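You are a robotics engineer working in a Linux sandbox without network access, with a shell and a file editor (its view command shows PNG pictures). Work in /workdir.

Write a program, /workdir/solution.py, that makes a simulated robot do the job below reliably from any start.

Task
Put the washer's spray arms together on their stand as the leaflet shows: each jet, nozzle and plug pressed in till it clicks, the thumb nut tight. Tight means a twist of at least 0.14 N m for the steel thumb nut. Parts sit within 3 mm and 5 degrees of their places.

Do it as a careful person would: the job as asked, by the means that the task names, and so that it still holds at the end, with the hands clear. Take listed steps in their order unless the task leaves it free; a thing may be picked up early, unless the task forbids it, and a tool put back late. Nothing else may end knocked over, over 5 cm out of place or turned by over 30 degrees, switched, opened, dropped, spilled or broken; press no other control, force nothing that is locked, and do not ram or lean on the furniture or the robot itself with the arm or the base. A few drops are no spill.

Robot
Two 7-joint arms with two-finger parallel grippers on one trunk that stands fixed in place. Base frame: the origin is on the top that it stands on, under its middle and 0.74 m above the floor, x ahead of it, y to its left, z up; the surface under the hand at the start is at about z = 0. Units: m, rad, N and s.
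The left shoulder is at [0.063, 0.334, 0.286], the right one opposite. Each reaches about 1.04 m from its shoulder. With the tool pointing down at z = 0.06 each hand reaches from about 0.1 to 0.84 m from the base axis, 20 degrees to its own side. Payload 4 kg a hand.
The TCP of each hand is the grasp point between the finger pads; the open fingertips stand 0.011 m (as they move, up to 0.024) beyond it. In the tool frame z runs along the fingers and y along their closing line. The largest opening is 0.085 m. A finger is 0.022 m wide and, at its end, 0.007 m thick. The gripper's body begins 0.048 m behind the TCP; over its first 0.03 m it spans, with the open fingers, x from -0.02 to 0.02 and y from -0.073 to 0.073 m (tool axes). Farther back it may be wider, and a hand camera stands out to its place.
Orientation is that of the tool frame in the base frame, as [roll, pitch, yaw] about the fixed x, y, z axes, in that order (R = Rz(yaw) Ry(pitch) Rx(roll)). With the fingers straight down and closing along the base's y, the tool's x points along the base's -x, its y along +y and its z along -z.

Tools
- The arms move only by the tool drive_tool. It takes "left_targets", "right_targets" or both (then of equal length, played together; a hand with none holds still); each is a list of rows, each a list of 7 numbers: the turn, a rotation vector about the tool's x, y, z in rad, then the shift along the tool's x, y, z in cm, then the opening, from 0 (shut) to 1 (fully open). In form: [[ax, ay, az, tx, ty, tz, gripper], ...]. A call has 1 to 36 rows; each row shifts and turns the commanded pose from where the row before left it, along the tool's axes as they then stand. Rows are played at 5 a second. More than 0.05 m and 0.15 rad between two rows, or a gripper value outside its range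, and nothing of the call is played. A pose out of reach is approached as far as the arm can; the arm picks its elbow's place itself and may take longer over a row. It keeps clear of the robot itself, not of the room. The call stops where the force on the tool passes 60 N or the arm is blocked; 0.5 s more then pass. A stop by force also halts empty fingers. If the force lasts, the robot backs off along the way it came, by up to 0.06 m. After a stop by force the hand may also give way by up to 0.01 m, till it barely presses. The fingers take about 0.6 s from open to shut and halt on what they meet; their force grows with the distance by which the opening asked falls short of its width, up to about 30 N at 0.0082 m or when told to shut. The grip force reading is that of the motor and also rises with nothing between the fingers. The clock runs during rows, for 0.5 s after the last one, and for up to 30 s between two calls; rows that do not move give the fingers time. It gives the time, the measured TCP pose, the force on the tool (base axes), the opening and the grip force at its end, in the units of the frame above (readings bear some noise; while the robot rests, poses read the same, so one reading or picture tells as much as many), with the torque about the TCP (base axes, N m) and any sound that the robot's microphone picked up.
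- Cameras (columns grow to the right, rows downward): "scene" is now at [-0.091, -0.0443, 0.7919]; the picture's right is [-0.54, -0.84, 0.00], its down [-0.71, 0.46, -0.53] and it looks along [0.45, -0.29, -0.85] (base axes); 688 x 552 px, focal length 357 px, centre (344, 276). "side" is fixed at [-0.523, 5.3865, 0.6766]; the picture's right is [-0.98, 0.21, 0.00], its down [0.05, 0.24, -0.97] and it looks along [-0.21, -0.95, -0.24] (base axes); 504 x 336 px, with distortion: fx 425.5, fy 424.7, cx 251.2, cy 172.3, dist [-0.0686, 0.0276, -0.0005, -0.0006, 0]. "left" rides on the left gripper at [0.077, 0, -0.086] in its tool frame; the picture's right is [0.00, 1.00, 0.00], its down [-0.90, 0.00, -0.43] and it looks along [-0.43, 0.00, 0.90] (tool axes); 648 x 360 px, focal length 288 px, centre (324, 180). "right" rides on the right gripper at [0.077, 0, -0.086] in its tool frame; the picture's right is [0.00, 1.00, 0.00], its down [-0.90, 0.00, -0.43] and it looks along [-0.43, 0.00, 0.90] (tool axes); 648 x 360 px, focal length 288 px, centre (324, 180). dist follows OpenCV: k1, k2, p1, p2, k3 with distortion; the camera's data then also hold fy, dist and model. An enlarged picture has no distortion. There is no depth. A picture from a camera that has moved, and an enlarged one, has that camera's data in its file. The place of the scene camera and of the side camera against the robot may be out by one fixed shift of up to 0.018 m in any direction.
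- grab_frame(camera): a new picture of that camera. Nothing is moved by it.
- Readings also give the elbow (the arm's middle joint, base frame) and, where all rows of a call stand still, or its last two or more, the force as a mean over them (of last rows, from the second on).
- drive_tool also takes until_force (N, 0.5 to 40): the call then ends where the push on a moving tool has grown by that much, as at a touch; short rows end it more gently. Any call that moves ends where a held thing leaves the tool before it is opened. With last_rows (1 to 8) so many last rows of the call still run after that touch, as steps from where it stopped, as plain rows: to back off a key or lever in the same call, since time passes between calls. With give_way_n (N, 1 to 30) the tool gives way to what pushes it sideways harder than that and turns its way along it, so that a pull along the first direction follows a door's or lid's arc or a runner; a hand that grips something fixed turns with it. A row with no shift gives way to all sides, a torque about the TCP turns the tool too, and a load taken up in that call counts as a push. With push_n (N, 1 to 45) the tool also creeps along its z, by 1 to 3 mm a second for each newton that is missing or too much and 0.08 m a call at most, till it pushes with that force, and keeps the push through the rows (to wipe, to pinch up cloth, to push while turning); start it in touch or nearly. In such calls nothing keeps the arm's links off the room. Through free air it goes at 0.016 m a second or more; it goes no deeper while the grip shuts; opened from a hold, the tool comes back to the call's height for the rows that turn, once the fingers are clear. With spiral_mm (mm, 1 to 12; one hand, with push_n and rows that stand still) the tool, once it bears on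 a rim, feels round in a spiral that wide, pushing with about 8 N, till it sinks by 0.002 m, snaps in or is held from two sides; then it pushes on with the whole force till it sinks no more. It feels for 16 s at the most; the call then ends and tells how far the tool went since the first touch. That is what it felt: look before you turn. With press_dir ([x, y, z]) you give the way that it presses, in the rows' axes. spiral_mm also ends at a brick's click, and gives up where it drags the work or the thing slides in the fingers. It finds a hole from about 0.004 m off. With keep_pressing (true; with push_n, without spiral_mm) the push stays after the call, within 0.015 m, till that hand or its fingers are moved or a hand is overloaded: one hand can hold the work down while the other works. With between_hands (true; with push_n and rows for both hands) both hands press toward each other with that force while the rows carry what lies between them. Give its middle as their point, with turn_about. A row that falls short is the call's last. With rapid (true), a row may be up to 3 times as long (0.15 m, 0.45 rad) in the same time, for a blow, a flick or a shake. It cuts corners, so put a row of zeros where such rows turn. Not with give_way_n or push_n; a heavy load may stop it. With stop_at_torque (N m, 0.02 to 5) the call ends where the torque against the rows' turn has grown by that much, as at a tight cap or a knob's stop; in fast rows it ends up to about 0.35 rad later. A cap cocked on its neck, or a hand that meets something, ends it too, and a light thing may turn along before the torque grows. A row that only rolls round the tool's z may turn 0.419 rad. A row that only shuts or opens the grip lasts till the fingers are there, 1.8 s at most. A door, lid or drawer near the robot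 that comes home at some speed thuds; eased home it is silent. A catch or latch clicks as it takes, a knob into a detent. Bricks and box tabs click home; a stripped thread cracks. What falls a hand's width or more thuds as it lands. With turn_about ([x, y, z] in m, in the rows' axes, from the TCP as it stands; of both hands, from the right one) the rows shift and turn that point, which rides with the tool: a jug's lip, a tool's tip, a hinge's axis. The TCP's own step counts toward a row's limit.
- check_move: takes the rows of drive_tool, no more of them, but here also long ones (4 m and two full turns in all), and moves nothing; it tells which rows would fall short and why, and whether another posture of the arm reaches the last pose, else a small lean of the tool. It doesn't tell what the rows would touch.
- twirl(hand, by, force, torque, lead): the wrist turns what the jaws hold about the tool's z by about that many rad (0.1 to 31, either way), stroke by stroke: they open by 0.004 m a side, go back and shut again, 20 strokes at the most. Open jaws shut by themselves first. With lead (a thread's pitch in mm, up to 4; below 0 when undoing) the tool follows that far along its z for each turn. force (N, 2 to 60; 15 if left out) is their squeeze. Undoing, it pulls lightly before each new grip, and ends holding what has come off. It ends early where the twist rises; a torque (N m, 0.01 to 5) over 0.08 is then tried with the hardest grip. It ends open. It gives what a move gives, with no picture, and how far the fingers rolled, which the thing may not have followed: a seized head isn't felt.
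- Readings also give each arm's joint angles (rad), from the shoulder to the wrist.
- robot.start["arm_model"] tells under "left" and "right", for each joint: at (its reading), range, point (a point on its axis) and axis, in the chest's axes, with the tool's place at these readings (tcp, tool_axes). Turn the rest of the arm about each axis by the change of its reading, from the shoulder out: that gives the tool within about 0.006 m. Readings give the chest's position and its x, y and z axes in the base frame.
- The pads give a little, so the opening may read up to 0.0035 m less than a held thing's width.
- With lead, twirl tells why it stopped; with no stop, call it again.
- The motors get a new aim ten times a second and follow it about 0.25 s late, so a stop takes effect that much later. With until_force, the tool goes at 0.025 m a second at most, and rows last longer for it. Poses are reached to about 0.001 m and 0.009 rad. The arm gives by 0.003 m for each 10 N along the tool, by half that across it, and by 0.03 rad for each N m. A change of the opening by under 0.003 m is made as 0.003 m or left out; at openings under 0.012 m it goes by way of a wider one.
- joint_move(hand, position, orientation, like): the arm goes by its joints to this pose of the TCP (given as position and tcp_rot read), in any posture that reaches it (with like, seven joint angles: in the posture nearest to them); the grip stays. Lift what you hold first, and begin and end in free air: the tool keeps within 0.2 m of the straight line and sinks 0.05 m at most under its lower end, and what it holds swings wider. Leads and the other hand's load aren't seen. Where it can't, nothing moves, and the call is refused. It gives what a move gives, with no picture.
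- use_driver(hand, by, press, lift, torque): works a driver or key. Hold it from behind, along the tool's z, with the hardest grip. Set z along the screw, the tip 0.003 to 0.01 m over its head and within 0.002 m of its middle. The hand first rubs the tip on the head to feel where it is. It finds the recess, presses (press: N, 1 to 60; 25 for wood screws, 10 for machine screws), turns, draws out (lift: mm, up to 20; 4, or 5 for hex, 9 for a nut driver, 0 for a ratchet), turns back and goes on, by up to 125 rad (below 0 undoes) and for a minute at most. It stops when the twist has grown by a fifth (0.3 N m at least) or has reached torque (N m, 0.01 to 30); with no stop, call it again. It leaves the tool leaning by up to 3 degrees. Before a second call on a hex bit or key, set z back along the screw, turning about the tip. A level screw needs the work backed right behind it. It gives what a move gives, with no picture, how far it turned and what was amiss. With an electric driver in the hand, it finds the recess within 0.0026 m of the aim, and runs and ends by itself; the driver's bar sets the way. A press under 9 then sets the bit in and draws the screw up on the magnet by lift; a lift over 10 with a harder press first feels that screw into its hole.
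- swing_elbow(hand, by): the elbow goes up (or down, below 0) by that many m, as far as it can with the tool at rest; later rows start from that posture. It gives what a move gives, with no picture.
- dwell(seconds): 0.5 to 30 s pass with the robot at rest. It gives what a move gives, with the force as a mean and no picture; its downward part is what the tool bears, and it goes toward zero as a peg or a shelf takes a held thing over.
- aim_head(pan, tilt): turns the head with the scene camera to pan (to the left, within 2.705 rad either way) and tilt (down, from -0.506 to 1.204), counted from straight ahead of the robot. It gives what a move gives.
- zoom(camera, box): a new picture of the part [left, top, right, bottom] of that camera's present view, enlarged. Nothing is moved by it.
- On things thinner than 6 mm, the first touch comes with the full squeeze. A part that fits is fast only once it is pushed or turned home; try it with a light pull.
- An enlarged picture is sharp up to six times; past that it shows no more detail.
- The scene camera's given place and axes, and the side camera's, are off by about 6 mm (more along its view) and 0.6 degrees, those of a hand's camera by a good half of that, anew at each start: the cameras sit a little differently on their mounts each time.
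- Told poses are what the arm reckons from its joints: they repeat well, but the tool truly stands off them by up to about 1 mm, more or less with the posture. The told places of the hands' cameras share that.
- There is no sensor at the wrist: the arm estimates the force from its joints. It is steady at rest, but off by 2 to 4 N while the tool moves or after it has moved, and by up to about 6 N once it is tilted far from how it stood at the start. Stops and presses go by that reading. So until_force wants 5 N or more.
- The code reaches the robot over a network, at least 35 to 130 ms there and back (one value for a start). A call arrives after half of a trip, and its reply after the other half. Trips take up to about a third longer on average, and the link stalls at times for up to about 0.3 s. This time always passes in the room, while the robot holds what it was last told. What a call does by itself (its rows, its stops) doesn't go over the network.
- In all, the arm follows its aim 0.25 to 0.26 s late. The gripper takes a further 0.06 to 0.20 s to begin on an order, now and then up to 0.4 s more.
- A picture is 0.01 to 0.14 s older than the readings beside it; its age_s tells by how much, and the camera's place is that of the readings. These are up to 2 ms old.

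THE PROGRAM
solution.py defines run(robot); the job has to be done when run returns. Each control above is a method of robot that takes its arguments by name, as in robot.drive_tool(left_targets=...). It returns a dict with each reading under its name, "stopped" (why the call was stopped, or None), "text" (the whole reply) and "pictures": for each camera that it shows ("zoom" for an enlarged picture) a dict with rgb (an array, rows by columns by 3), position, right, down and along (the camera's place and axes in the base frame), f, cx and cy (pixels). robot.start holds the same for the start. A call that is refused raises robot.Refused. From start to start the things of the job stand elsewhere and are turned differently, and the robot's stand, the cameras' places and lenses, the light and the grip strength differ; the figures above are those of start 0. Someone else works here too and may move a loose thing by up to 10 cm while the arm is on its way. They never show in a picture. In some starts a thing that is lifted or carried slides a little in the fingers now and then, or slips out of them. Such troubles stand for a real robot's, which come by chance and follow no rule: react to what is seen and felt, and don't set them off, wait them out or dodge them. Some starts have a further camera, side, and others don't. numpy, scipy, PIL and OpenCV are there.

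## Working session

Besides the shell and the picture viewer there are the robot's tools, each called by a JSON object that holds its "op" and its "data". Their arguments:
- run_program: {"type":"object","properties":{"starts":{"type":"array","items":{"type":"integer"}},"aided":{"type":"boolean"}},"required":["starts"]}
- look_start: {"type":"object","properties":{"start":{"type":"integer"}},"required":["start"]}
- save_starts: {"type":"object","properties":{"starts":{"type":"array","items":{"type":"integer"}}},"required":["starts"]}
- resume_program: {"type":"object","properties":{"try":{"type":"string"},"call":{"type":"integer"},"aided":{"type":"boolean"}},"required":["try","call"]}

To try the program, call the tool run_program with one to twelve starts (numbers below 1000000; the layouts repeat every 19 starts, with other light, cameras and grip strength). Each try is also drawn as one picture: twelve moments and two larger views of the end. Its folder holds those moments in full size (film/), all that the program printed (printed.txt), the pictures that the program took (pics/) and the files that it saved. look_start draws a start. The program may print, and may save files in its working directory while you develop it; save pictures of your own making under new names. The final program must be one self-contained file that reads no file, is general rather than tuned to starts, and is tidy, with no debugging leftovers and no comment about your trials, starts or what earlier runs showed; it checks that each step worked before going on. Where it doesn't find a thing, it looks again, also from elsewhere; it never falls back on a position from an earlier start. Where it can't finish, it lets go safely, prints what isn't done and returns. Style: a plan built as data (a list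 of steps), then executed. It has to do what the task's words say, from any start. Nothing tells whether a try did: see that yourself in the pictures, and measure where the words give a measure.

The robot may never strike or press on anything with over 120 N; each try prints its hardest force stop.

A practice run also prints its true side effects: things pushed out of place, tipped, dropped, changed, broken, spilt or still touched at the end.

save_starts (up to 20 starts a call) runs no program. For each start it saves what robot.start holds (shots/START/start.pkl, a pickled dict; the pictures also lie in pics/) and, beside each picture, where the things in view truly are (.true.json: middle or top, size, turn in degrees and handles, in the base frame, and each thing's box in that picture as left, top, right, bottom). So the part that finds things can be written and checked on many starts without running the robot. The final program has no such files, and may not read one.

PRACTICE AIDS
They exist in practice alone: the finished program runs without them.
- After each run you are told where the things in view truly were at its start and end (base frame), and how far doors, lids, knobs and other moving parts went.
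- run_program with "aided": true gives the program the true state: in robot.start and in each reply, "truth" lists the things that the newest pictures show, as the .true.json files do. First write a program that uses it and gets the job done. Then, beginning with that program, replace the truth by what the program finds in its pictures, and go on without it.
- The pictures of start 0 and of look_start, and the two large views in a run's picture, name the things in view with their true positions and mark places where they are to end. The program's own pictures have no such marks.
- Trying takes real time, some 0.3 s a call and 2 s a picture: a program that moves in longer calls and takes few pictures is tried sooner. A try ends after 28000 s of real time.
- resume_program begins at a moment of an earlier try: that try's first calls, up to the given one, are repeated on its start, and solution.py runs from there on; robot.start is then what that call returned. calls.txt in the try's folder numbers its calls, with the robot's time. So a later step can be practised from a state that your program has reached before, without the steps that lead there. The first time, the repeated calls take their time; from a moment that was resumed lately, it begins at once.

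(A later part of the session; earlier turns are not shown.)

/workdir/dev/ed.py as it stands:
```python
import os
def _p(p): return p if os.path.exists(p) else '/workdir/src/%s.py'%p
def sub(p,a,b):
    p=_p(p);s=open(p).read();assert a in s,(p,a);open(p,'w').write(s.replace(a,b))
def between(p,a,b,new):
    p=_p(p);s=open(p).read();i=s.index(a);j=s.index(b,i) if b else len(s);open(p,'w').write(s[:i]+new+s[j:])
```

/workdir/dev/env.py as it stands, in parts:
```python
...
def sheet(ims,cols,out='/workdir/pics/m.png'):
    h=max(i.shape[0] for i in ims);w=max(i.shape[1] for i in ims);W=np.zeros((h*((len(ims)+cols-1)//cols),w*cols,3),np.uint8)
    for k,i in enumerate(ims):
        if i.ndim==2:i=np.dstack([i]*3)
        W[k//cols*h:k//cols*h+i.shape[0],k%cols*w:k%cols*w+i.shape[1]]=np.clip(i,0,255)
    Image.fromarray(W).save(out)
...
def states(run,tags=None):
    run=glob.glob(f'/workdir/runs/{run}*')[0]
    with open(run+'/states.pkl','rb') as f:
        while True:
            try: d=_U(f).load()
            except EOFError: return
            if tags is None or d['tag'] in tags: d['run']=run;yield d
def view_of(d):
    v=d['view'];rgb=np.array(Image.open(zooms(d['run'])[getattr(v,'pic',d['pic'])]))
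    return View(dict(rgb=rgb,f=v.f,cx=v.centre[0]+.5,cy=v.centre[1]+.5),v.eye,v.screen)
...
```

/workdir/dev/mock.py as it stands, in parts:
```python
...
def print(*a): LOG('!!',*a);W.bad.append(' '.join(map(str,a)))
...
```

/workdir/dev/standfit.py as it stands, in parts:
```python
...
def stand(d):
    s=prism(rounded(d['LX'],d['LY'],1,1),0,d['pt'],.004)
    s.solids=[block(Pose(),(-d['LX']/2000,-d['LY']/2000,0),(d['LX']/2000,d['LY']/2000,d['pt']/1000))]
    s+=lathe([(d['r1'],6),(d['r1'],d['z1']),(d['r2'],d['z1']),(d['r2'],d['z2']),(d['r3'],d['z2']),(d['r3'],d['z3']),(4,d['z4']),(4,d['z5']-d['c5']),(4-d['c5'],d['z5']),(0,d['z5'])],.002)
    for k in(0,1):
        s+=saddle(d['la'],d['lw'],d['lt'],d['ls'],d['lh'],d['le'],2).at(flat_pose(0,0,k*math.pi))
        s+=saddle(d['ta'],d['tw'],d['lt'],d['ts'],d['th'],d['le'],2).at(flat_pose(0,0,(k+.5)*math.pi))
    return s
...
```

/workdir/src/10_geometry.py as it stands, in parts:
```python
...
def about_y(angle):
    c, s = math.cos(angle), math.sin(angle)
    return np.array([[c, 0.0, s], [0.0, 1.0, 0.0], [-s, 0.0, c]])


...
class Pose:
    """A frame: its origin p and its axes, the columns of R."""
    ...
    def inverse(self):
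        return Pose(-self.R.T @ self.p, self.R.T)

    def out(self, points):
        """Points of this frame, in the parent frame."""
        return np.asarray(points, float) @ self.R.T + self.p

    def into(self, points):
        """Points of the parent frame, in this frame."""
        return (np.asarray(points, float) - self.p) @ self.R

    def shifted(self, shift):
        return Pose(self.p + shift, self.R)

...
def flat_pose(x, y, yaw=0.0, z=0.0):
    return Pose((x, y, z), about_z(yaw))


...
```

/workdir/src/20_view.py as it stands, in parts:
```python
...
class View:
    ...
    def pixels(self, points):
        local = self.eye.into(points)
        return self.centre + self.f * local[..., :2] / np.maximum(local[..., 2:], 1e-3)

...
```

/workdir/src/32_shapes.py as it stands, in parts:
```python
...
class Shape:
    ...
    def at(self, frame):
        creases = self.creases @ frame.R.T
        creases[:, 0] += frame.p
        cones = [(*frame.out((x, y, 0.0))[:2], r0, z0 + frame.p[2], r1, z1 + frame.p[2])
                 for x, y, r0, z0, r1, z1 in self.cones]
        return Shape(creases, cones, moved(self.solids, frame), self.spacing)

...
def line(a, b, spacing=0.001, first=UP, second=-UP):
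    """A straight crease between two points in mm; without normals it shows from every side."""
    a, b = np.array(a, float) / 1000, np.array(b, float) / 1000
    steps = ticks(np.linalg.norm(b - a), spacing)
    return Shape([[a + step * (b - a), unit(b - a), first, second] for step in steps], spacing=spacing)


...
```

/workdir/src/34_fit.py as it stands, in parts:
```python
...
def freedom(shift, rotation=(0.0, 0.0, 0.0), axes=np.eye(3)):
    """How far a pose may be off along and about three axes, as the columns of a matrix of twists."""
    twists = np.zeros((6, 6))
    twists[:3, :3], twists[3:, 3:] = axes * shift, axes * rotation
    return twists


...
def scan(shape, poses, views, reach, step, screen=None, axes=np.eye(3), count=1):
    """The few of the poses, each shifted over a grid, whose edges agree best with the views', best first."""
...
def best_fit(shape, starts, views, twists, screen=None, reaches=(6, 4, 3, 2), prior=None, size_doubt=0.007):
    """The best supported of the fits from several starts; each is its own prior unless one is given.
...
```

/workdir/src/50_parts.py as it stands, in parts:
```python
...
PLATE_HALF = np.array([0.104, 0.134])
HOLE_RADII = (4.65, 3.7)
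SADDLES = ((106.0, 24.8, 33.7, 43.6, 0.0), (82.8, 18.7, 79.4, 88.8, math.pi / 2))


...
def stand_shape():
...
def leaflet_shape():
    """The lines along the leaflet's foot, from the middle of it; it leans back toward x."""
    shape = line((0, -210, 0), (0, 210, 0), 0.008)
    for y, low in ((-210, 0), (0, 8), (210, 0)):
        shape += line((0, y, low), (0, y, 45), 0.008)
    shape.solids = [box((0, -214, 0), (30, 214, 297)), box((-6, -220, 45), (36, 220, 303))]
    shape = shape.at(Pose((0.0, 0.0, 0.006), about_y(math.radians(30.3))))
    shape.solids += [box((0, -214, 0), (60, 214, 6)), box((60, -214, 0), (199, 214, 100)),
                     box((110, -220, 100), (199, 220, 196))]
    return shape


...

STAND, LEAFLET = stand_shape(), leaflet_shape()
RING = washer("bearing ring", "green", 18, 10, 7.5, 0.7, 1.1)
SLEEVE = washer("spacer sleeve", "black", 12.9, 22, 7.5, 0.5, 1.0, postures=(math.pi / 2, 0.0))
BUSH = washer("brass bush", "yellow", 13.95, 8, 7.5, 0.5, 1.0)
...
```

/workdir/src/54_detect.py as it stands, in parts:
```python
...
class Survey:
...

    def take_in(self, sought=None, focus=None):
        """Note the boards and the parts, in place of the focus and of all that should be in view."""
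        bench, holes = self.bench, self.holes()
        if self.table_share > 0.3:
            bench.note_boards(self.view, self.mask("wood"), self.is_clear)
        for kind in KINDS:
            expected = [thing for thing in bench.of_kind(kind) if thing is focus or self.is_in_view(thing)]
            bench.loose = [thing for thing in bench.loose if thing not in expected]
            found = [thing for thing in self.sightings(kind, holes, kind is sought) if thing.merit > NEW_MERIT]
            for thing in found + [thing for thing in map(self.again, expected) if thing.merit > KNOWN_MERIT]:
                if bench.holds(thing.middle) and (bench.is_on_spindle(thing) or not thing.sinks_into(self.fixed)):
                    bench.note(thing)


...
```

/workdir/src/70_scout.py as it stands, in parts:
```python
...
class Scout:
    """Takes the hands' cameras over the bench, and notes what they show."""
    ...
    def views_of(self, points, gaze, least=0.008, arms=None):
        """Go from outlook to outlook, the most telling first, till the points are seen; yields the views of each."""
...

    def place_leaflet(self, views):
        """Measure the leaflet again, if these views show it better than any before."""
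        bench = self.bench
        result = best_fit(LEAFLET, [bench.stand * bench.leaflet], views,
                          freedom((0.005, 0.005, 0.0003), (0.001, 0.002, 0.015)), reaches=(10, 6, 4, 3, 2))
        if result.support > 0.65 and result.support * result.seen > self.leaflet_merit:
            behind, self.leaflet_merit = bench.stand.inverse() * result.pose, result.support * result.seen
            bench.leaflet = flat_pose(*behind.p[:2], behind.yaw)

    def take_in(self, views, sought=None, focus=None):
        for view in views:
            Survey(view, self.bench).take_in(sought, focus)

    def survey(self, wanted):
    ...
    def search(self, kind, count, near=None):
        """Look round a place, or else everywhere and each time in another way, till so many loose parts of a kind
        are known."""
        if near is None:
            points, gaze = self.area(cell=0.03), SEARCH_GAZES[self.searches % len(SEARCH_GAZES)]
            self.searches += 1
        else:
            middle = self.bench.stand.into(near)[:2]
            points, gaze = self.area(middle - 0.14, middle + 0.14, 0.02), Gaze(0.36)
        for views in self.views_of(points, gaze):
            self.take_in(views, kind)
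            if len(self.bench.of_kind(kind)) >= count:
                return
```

```bash
cd /workdir && python3 - <<'P'
exec(open('dev/ed.py').read())
between('70_scout','    def place_leaflet','    def take_in','''    def place_leaflet(self, views):
        """Measure the leaflet again, if these views show it very well or better than any before: it is light, and
        may have shifted."""
        bench = self.bench
        starts = scan(LEAFLET, [bench.stand * bench.leaflet], views, (0.016, 0.0, 0.0), 0.002, count=3)
        result = best_fit(LEAFLET, [bench.stand * bench.leaflet] + starts, views,
                          freedom((0.005, 0.005, 0.0003), (0.001, 0.002, 0.015)), reaches=(10, 6, 4, 3, 2))
        merit = result.support * result.seen
        if result.support > 0.65 and merit > self.leaflet_merit or result.support > 0.93 and merit > 0.45:
            behind, self.leaflet_merit = bench.stand.inverse() * result.pose, max(merit, self.leaflet_merit)
            bench.leaflet = flat_pose(*behind.p[:2], behind.yaw)

''')
sub('70_scout','''        for views in self.views_of(points, gaze):
            self.take_in(views, kind)''','''        for views in self.views_of(points, gaze):
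            self.place_leaflet(views)
            self.take_in(views, kind)''')
P
cat > /tmp/d14.py <<'P'
exec(open('dev/env.py').read())
for run in sys.argv[1:]:
    sc0=next(states(run,('surveyed',)));n0=sc0['n'];L0=sc0['scout'].bench.leaflet
    sc=None;last=None;out=[];tt=[]
    for d in states(run,('survey',)):
        if last is not None and np.allclose(last['view'].eye.p,d['view'].eye.p,atol=1e-4) and d['focus'] is None and last['focus'] is None:
            if sc is None: sc=Scout(d['bench'],[]);sc.bench.leaflet=first
            sc.bench.stand=d['bench'].stand;old=sc.bench.leaflet
            t=time.time();sc.place_leaflet([view_of(last),view_of(d)]);tt.append(time.time()-t)
            L=sc.bench.leaflet
            if L is not old: out.append('%s%d:(%.1f %.1f %.1f)'%('*' if d['n']>n0 else '',d['view'].pic,*((L.p-L0.p)*1000)[:2],math.degrees(L.yaw-L0.yaw)))
            last=None
        else:
            if sc is None: first=d['bench'].leaflet
            last=d
    print(run,'m0 %.2f'%sc0['scout'].leaflet_merit,'t %.1f'%np.mean(tt),' '.join(out),flush=True)
P
(python3 /tmp/d14.py 057_start54 057_start43 057_start44 057_start45 057_start46 057_start47 > /tmp/a.txt &  python3 /tmp/d14.py 057_start48 057_start49 057_start50 057_start51 057_start52 057_start53 050_start32 > /tmp/b.txt; wait); cat /tmp/a.txt /tmp/b.txt
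```

```text
057_start54 m0 0.69 t 0.2 7:(0.0 0.0 0.0) *104:(0.6 0.6 0.2) *108:(6.5 0.2 0.1) *128:(7.7 0.6 1.1) *139:(4.6 0.4 1.1) *147:(5.0 0.3 1.2) *153:(5.2 0.9 1.2) *166:(5.3 0.5 1.2) *187:(11.6 -0.2 1.6) *189:(6.0 -3.2 1.2) *204:(8.8 -0.7 1.4) *223:(8.0 -1.6 1.6) *263:(15.4 -1.6 1.6) *287:(8.0 1.5 1.4)
057_start43 m0 0.10 t 0.1 7:(-2.6 0.1 0.6)
057_start44 m0 0.79 t 0.2 7:(0.0 0.0 0.0)
057_start45 m0 0.96 t 0.2 7:(-0.0 -0.0 0.0) *19:(9.3 -1.2 0.3)
057_start46 m0 0.11 t 0.2 8:(5.2 -1.2 -0.2)
057_start47 m0 0.72 t 0.2 7:(0.0 0.0 0.0) *36:(-0.1 0.3 0.1)
057_start48 m0 0.96 t 0.2 11:(0.0 0.0 0.0)
057_start49 m0 0.93 t 0.2 7:(-0.0 -0.0 -0.0) 25:(1.1 -0.7 -0.1)
057_start50 m0 0.84 t 0.2 7:(2.8 -1.4 -0.4) 9:(0.0 0.0 0.0)
057_start51 m0 0.95 t 0.2 7:(-0.0 0.0 -0.0) *70:(1.8 -0.5 -0.0) *99:(0.7 0.1 -0.1)
057_start52 m0 0.25 t 0.2 5:(-0.1 -0.2 0.0) 9:(-4.4 -2.8 0.3)
057_start53 m0 0.73 t 0.2 7:(0.0 0.0 0.0)
050_start32 m0 0.10 t 0.2 7:(-3.4 -1.3 0.2) *133:(-1.5 -1.0 -0.0)
```

```bash
cd /workdir && cat > /tmp/d15.py <<'P'
exec(open('dev/env.py').read())
ims=[]
for run,pics in (('057_start54',(7,108,100)),('057_start45',(7,19)),('057_start51',(7,70)),('057_start48',(11,))):
    L=next(states(run,('surveyed',)))['scout'].bench;L=L.stand*L.leaflet
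    sheet_=L*Pose((0,0,.006),about_y(math.radians(30.3)))
    for d in states(run,('survey',)):
        if d['view'].pic in pics:
            v=view_of(d);s=np.arange(60,-30,-.33)/1000;y=np.arange(230,-230,-.33)/1000
            P=np.stack([np.zeros((len(s),len(y))),*np.meshgrid(y,s)],-1).reshape(-1,3)
            px=v.pixels(sheet_.out(P)).reshape(len(s),len(y),2).astype(np.float32)
            im=cv2.remap(v.rgb.astype(np.uint8),px[...,0],px[...,1],cv2.INTER_LINEAR)
            im=im[60:250].copy()
            for k in (0,10,20): im[int((60-k)/.33)-60,::20]=(255,0,255)
            cv2.putText(im,'%s %d eye %s'%(run,d['view'].pic,np.round(L.into(v.eye.p)*1000)),(300,180),0,.5,(0,255,0),1);ims.append(im)
        if d['view'].pic>max(pics): break
sheet(ims,1)
P
python3 /tmp/d15.py
```

```text
(no output)
```

View /workdir/pics/m.png

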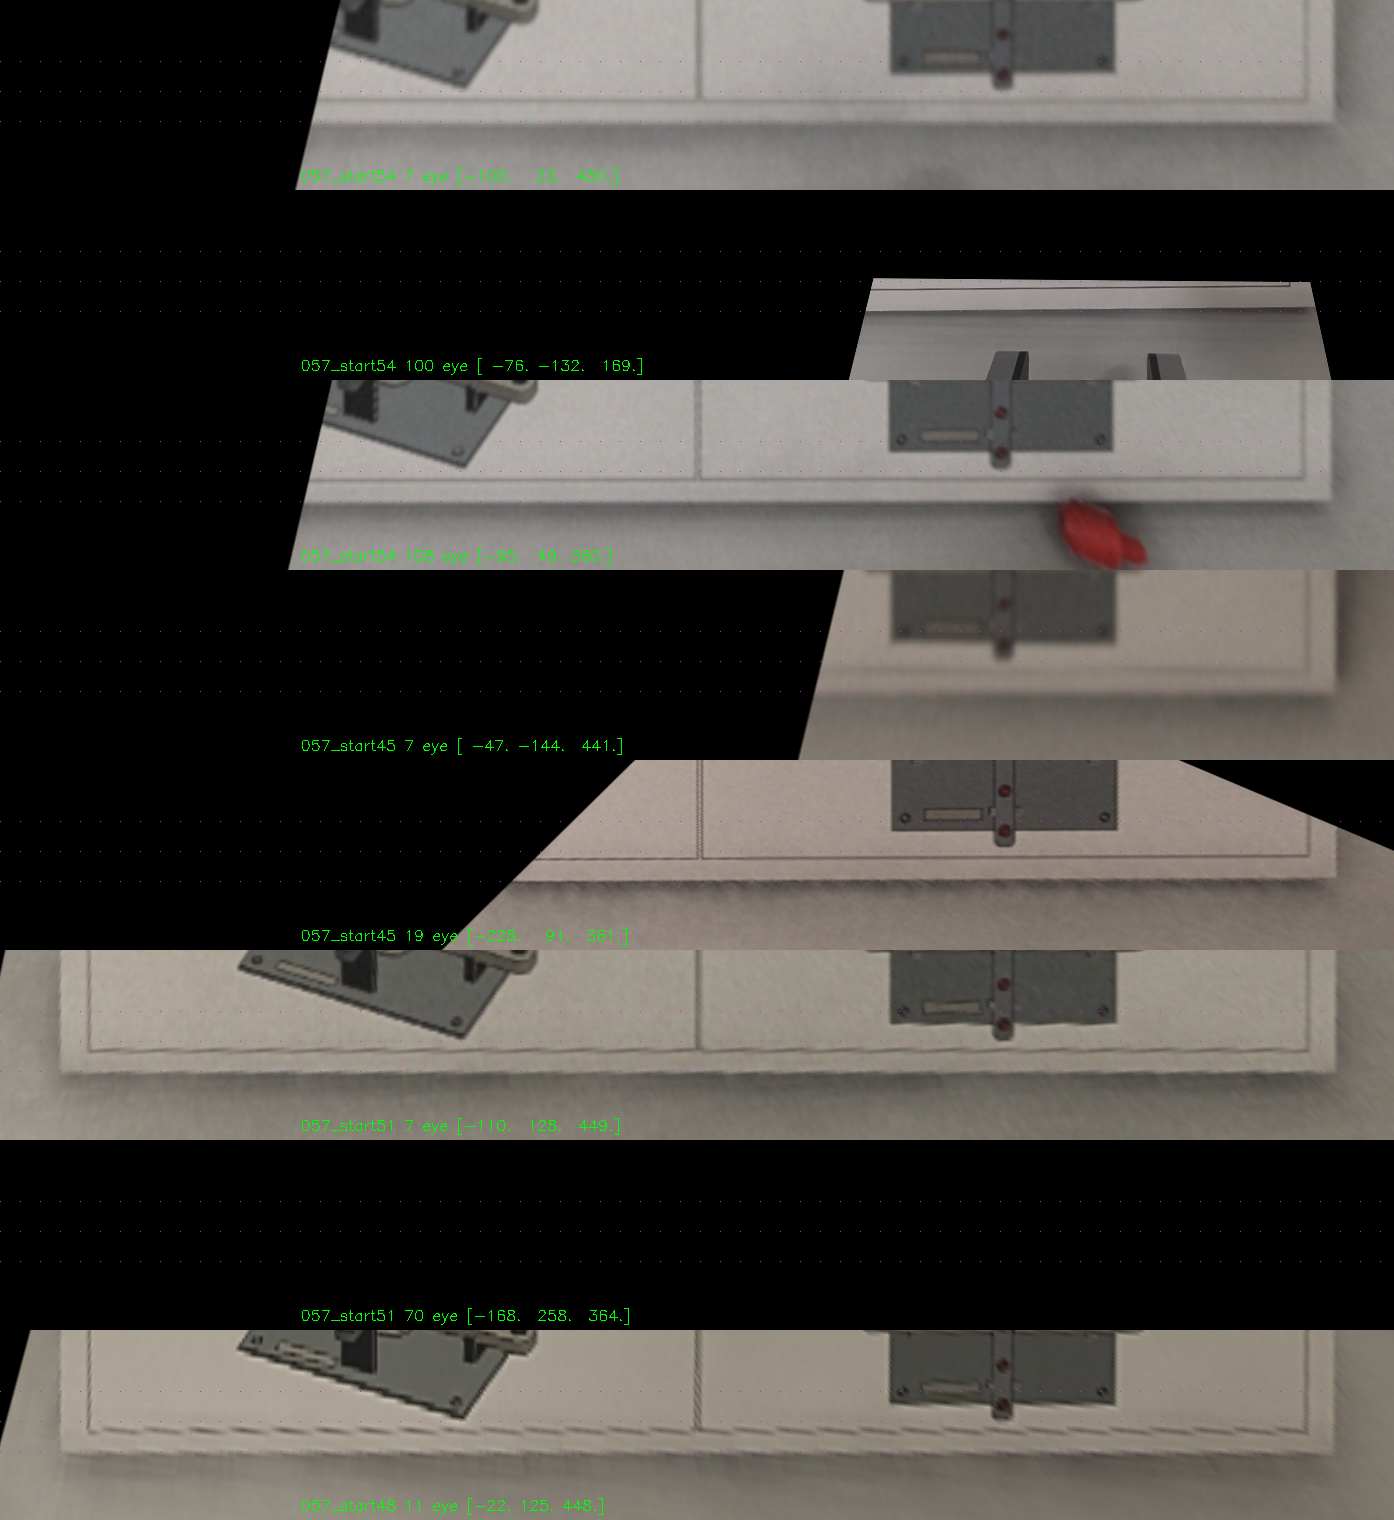

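```bash
cd /workdir && python3 - <<'P'
exec(open('dev/ed.py').read())
sub('50_parts','STAND, LEAFLET = stand_shape(), leaflet_shape()\n','''STAND, LEAFLET = stand_shape(), leaflet_shape()
FRAMED_LEAFLET = LEAFLET + line((0, -200, 7.3), (0, 200, 7.3), 0.008).at(LEAFLET_SHEET)
''')
sub('50_parts','''shape = shape.at(Pose((0.0, 0.0, 0.006), about_y(math.radians(30.3))))''','shape = shape.at(LEAFLET_SHEET)')
sub('50_parts','''HOLE_RADII = (4.65, 3.7)
''','''HOLE_RADII = (4.65, 3.7)
LEAFLET_SHEET = Pose((0.0, 0.0, 0.006), about_y(math.radians(30.3)))
''')
between('70_scout','    def place_leaflet','    def take_in','''    def place_leaflet(self, views):
        """Measure the leaflet again, if these views show it very well or better than any before: it is light, and
        may have shifted. The frame printed on it tells its lower edge from other lines."""
        bench, known = self.bench, self.bench.stand * self.bench.leaflet
        starts = [known] + scan(FRAMED_LEAFLET, [known], views, (0.016, 0.0, 0.0), 0.002, count=3)
        result = best_fit(FRAMED_LEAFLET, starts, views, freedom((0.005, 0.005, 0.0003), (0.001, 0.002, 0.015)),
                          reaches=(10, 6, 4, 3, 2))
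        merit = result.support * result.seen
        if result.support > 0.65 and merit > self.leaflet_merit or result.support > 0.8 and merit > 0.4:
            behind, self.leaflet_merit = bench.stand.inverse() * result.pose, max(merit, self.leaflet_merit)
            bench.leaflet = flat_pose(*behind.p[:2], behind.yaw)

''')
P
sed -n 1,50p src/32_shapes.py; sed -i 's/out.append(.%s%d:(%.1f %.1f %.1f).%(/out.append("%s%d:(%.1f %.1f %.1f)"%(/' /tmp/d14.py
(python3 /tmp/d14.py 057_start54 057_start43 057_start44 057_start45 057_start46 057_start47 > /tmp/a.txt &  python3 /tmp/d14.py 057_start48 057_start49 057_start50 057_start51 057_start52 057_start53 050_start32 > /tmp/b.txt; wait); cat /tmp/a.txt /tmp/b.txt
```

```text
# ---------------------------------------------------------------- shapes, as the edges that a camera sees


class Shape:
    """Creases (point, tangent and the normals of the two faces that meet there), cones round upright axes
    (x, y, r0, z0, r1, z1) and solids that stand in for the body where it hides things."""

    def __init__(self, creases=(), cones=(), solids=(), spacing=0.001):
        self.creases = np.array(creases, float).reshape(-1, 4, 3)
        self.cones, self.solids, self.spacing = list(cones), list(solids), spacing

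    def __add__(self, other):
        return Shape(np.vstack([self.creases, other.creases]), self.cones + other.cones,
                     self.solids + other.solids, min(self.spacing, other.spacing))

    def at(self, frame):
        creases = self.creases @ frame.R.T
        creases[:, 0] += frame.p
        cones = [(*frame.out((x, y, 0.0))[:2], r0, z0 + frame.p[2], r1, z1 + frame.p[2])
                 for x, y, r0, z0, r1, z1 in self.cones]
        return Shape(creases, cones, moved(self.solids, frame), self.spacing)

    def edges(self, eye):
        """Points, tangents and weights of the edges that show from `eye`."""
        points, tangents, first, second = self.creases.transpose(1, 0, 2)
        sight = unit(eye - points)
        facing = np.sort([np.sum(sight * first, 1), np.sum(sight * second, 1)], axis=0)
        weights = np.where(facing[0] < 0, 1.0, 0.7 * np.minimum(1 - np.sum(first * second, 1), 1.0))
        found = [np.column_stack([points, tangents, weights])[facing[1] > 0.02]]
        for x, y, r0, z0, r1, z1 in self.cones:
            level, length = math.hypot(eye[0] - x, eye[1] - y), math.hypot(r1 - r0, z1 - z0)
            cosine = (r0 + (r1 - r0) * (eye[2] - z0) / (z1 - z0)) / max(level, 1e-9)
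            if abs(cosine) < 0.95:
                steps = ticks(length, self.spacing)[:, None]
                for side in (1, -1):
                    outward = heading(math.atan2(eye[1] - y, eye[0] - x) + side * math.acos(cosine))
                    a, b = (x, y, z0) + r0 * outward, (x, y, z1) + r1 * outward
                    found.append(np.hstack([a + steps * (b - a), np.tile([*unit(b - a), 1.0], (len(steps), 1))]))
        found = np.vstack(found)
        if self.solids:
            lifted = found[:, :3] + 0.0005 * unit(eye - found[:, :3])
            found = found[~Solids(self.solids).hide(eye, lifted, -0.0003)]
        return found[:, :3], found[:, 3:6], found[:, 6]


def ticks(length, spacing):
    """The middles of equal pieces of a length, as shares of it."""
    count = max(1, round(length / spacing))
    return (np.arange(count) + 0.5) / count

057_start54 m0 0.69 t 0.2 7:(-5.0 -0.1 0.1) *104:(0.9 0.7 0.2) *118:(4.3 -0.1 1.3) *136:(4.0 0.0 1.4) *263:(9.7 1.1 1.7)
057_start43 m0 0.10 t 0.2 7:(-7.7 -1.8 0.6)
057_start44 m0 0.79 t 0.2 7:(-5.0 -0.5 0.0)
057_start45 m0 0.96 t 0.2 7:(-4.3 -2.2 0.1)
057_start46 m0 0.11 t 0.2 8:(0.1 -3.1 -0.2)
057_start47 m0 0.72 t 0.2 7:(0.3 0.1 0.0) *36:(0.2 -0.1 0.1)
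057_start48 m0 0.96 t 0.2 11:(0.3 0.1 -0.0)
057_start49 m0 0.93 t 0.2 7:(0.3 0.5 -0.0)
057_start50 m0 0.84 t 0.2 9:(0.3 -0.6 0.0)
057_start51 m0 0.95 t 0.2 7:(-5.0 1.7 0.0)
057_start52 m0 0.25 t 0.2 5:(0.5 0.8 -0.0) *19:(-6.0 -3.1 0.1)
057_start53 m0 0.73 t 0.2 7:(-5.0 0.4 0.0)
050_start32 m0 0.10 t 0.2 7:(-8.3 0.6 0.2)
```

```bash
cd /workdir && cp backup/src_057/50_parts.py src/50_parts.py && python3 - <<'P'
exec(open('dev/ed.py').read())
between('70_scout','    def place_leaflet','    def take_in','''    def place_leaflet(self, views):
        """Measure the leaflet again, if these views show it better than any before or show it pushed back."""
        bench, twists = self.bench, freedom((0.005, 0.005, 0.0003), (0.001, 0.002, 0.015))
        for shift in (0.0, 0.005, 0.01, 0.015):
            start = bench.stand * bench.leaflet * flat_pose(shift, 0, 0)
            result = best_fit(LEAFLET, [start], views, twists, reaches=(10, 6, 4, 3, 2) if shift == 0 else (4, 3, 2))
            merit, is_better = result.support * result.seen, shift == 0 and result.support > 0.65
            if result.support > 0.94 and merit > 0.45 or is_better and merit > self.leaflet_merit:
                behind, self.leaflet_merit = bench.stand.inverse() * result.pose, max(merit, self.leaflet_merit)
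                bench.leaflet = flat_pose(*behind.p[:2], behind.yaw)
            if result.support > 0.8:
                return

''')
P
(python3 /tmp/d14.py 057_start54 057_start43 057_start44 057_start45 057_start46 057_start47 $(ls runs | grep '^050' | head -6) > /tmp/a.txt &  python3 /tmp/d14.py 057_start48 057_start49 057_start50 057_start51 057_start52 057_start53 $(ls runs | grep '^050' | tail -6) > /tmp/b.txt; wait); cat /tmp/a.txt /tmp/b.txt
```

```text
057_start54 m0 0.69 t 0.1 7:(0.0 0.0 0.0) *104:(0.6 0.6 0.2) *108:(0.1 0.5 0.1) *166:(5.3 0.4 1.2) *187:(3.7 0.4 1.5) *189:(5.9 0.5 1.2) *204:(8.6 2.8 1.4) *223:(8.0 0.7 1.6) *263:(9.6 1.1 1.7) *287:(8.0 1.7 1.4)
057_start43 m0 0.10 t 0.1 *114:(-1.7 0.5 0.3)
057_start44 m0 0.79 t 0.1 7:(0.0 0.0 0.0)
057_start45 m0 0.96 t 0.1 7:(0.0 0.0 0.0) *19:(0.6 0.4 0.2)
057_start46 m0 0.11 t 0.1 8:(5.2 -1.2 -0.2)
057_start47 m0 0.72 t 0.1 7:(0.0 0.0 0.0) *36:(-0.1 0.3 0.1)
050_start31 m0 0.89 t 0.1 7:(-0.0 -0.0 -0.0)
050_start32 m0 0.10 t 0.1 *19:(4.0 -3.3 0.4) *133:(5.8 -2.6 -0.0)
050_start33 m0 0.64 t 0.1 5:(-2.1 2.8 0.0) 13:(-0.0 -0.0 -0.0) 29:(3.3 -0.7 -0.1) *118:(0.4 1.7 0.0)
050_start34 m0 0.84 t 0.1 7:(-0.0 -0.0 0.0)
050_start35 m0 0.85 t 0.1 7:(1.2 -0.9 0.2) 9:(0.0 -0.0 0.0) 15:(-1.0 -0.2 -0.0)
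050_start36 m0 0.89 t 0.1 *17:(-0.9 -7.5 0.1)
057_start48 m0 0.96 t 0.1 11:(0.0 0.0 0.0)
057_start49 m0 0.93 t 0.1 7:(0.0 0.0 0.0) 25:(1.1 -0.7 -0.1)
057_start50 m0 0.84 t 0.1 7:(2.8 -1.4 -0.4) 9:(0.0 0.0 0.0)
057_start51 m0 0.95 t 0.1 7:(0.0 0.0 0.0) *70:(1.8 -0.5 -0.0) *99:(0.7 0.1 -0.1)
057_start52 m0 0.25 t 0.1 5:(0.1 -0.1 -0.0) 9:(3.8 -3.7 0.3)
057_start53 m0 0.73 t 0.1 7:(0.0 0.0 0.0)
050_start37 m0 0.77 t 0.1 7:(0.0 0.0 -0.0) *34:(-1.8 -0.8 0.0)
050_start38 m0 0.96 t 0.1 7:(0.0 0.0 0.0) *178:(1.3 -2.0 -0.0) *186:(1.2 -2.1 -0.0) *208:(-1.0 3.8 0.1) *268:(-0.2 4.3 -0.0) *270:(1.7 -1.5 -0.1)
050_start39 m0 0.95 t 0.1 7:(0.5 0.3 -0.0) 19:(0.1 1.7 -0.0) 21:(-0.0 -0.0 -0.0) *102:(0.6 -0.0 -0.1)
050_start40 m0 0.62 t 0.2 7:(0.0 -0.0 0.0)
050_start41 m0 0.88 t 0.1 7:(0.0 0.0 0.0) *86:(-0.3 -0.5 0.0)
050_start42 m0 0.68 t 0.1 *26:(1.5 1.1 -0.3) *105:(0.3 0.2 -0.0) *158:(0.7 0.2 0.0) *180:(1.0 -0.2 0.0) *220:(0.3 0.6 -0.0) *228:(1.3 -0.5 0.0)
```

```bash
cd /workdir && cat > /tmp/d16.py <<'P'
exec(open('dev/env.py').read())
run='057_start54';last=None
for d in states(run,('survey',)):
    if last is not None and np.allclose(last['view'].eye.p,d['view'].eye.p,atol=1e-4) and 116<d['view'].pic<190:
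        b=d['bench'];L=b.stand*b.leaflet;views=[view_of(last),view_of(d)];o=[]
        for shift in (0,.005,.01):
          for reaches in ((10,6,4,3,2),(4,3,2)):
            r=best_fit(LEAFLET,[L*flat_pose(shift,0,0)],views,freedom((0.005,0.005,0.0003),(0.001,0.002,0.015)),reaches=reaches)
            q=L.inverse()*r.pose;o.append('%.1f/%.1f s%.2f'%(q.p[0]*1000,math.degrees(q.yaw),r.support))
        print(d['view'].pic,'seen %.2f'%r.seen,' | '.join(o));last=None
    else: last=d
P
python3 /tmp/d16.py
```

```text
118 seen 0.74 1.3/0.4 s0.55 | 1.3/0.3 s0.54 | 5.7/0.4 s0.41 | 5.5/0.3 s0.38 | 9.6/1.0 s0.62 | 9.5/0.9 s0.64
121 seen 0.74 0.7/0.2 s0.50 | 0.7/0.2 s0.51 | 5.4/0.4 s0.40 | 5.6/-0.1 s0.43 | 10.5/1.3 s0.88 | 9.8/0.8 s0.52
124 seen 0.37 5.0/1.0 s0.75 | -1.5/0.8 s0.24 | 8.1/1.1 s0.98 | 5.0/1.0 s0.76 | 8.1/1.1 s0.98 | 8.1/1.1 s0.98
126 seen 0.23 5.5/0.3 s0.79 | 4.7/-0.8 s0.36 | 5.6/0.3 s0.79 | 5.6/0.3 s0.79 | 7.4/1.1 s0.98 | 7.4/1.1 s0.98
128 seen 0.53 3.2/1.5 s0.52 | 2.5/-0.3 s0.30 | 7.7/1.1 s0.98 | 6.5/-0.5 s0.34 | 7.7/1.1 s0.98 | 10.9/-0.2 s0.42
131 seen 0.74 2.7/0.7 s0.46 | 0.0/-0.1 s0.45 | 5.9/0.4 s0.37 | 5.2/-0.1 s0.43 | 10.8/1.3 s0.90 | 10.1/-0.4 s0.38
136 seen 0.74 0.4/0.2 s0.46 | 0.4/0.3 s0.49 | 5.4/0.5 s0.39 | 5.5/-0.0 s0.42 | 10.3/1.4 s0.84 | 9.8/-0.6 s0.37
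139 seen 0.74 3.8/0.3 s0.56 | 0.8/0.2 s0.47 | 4.6/1.1 s0.97 | 3.8/0.3 s0.56 | 9.1/-0.2 s0.54 | 9.2/-0.2 s0.53
143 seen 0.74 1.1/0.2 s0.50 | 1.1/0.2 s0.48 | 6.0/0.3 s0.36 | 6.1/0.1 s0.44 | 9.3/0.2 s0.44 | 9.7/0.0 s0.35
147 seen 0.74 1.5/1.3 s0.61 | 0.2/0.3 s0.44 | 3.8/0.2 s0.47 | 3.7/0.2 s0.49 | 9.7/-0.2 s0.53 | 9.7/-0.2 s0.53
150 seen 0.74 1.0/0.3 s0.49 | 0.9/-0.0 s0.44 | 6.3/-0.0 s0.43 | 6.2/0.1 s0.43 | 9.1/0.1 s0.36 | 10.7/-0.5 s0.32
153 seen 0.74 2.6/-1.1 s0.40 | -0.7/-0.1 s0.33 | 5.2/1.2 s0.97 | 4.4/0.4 s0.55 | 9.8/-0.2 s0.54 | 9.8/-0.2 s0.54
156 seen 0.00 0.0/-0.0 s0.00 | 0.0/-0.0 s0.00 | 5.0/-0.0 s0.00 | 5.0/-0.0 s0.00 | 10.0/-0.0 s0.00 | 10.0/-0.0 s0.00
158 seen 0.09 3.3/-0.1 s0.94 | -0.8/0.0 s0.67 | 4.6/0.2 s0.95 | 4.5/0.1 s0.44 | 5.8/0.4 s0.48 | 10.5/0.2 s0.53
160 seen 0.00 0.0/-0.0 s0.00 | 0.0/-0.0 s0.00 | 5.0/-0.0 s0.00 | 5.0/-0.0 s0.00 | 10.0/-0.0 s0.00 | 10.0/-0.0 s0.00
162 seen 0.00 0.0/-0.0 s0.00 | 0.0/-0.0 s0.00 | 5.0/-0.0 s0.00 | 5.0/-0.0 s0.00 | 10.0/-0.0 s0.00 | 10.0/-0.0 s0.00
164 seen 0.39 1.8/1.1 s0.66 | 2.1/1.1 s0.66 | 8.5/1.1 s1.00 | 8.5/1.1 s1.00 | 5.8/-2.8 s0.39 | 6.0/-2.0 s0.38
166 seen 0.50 0.7/-0.6 s0.29 | 1.1/-0.7 s0.29 | 5.4/1.2 s0.96 | 5.5/-0.1 s0.38 | 10.0/-0.3 s0.48 | 10.2/-0.3 s0.49
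168 seen 0.00 0.0/-0.0 s0.00 | 0.0/-0.0 s0.00 | 5.0/-0.0 s0.00 | 5.0/-0.0 s0.00 | 10.0/-0.0 s0.00 | 10.0/-0.0 s0.00
170 seen 0.00 0.0/-0.0 s0.00 | 0.0/-0.0 s0.00 | 5.0/-0.0 s0.00 | 5.0/-0.0 s0.00 | 10.0/-0.0 s0.00 | 10.0/-0.0 s0.00
172 seen 0.00 0.0/-0.0 s0.00 | 0.0/-0.0 s0.00 | 5.0/-0.0 s0.00 | 5.0/-0.0 s0.00 | 10.0/-0.0 s0.00 | 10.0/-0.0 s0.00
174 seen 0.00 0.0/-0.0 s0.00 | 0.0/-0.0 s0.00 | 5.0/-0.0 s0.00 | 5.0/-0.0 s0.00 | 10.0/-0.0 s0.00 | 10.0/-0.0 s0.00
176 seen 0.10 5.8/-0.3 s0.84 | 3.3/-0.1 s0.71 | 7.1/0.0 s0.84 | 4.2/0.1 s0.72 | 8.7/0.5 s0.69 | 12.6/0.1 s0.68
178 seen 0.13 -4.1/1.0 s0.58 | -0.3/0.8 s0.47 | 3.5/0.8 s0.89 | 3.5/0.8 s0.89 | 3.8/0.7 s0.88 | 4.0/0.6 s0.87
181 seen 0.73 3.1/0.8 s0.50 | 1.1/0.1 s0.30 | 5.7/-0.2 s0.42 | 5.4/-0.2 s0.43 | 9.4/0.3 s0.39 | 10.3/-0.1 s0.40
185 seen 0.74 0.8/0.4 s0.43 | 0.8/0.5 s0.52 | 5.8/0.0 s0.40 | 5.8/0.0 s0.42 | 8.8/0.2 s0.41 | 10.3/-0.4 s0.34
187 seen 0.53 -0.7/-0.4 s0.34 | -0.5/-0.5 s0.32 | 3.7/1.5 s0.94 | 3.9/0.4 s0.48 | 11.8/-0.9 s0.45 | 11.5/-0.8 s0.45
189 seen 0.57 3.0/0.6 s0.38 | -0.3/1.4 s0.33 | 5.9/1.2 s0.97 | 5.9/1.2 s0.78 | 6.0/1.2 s0.97 | 6.9/0.9 s0.45
```

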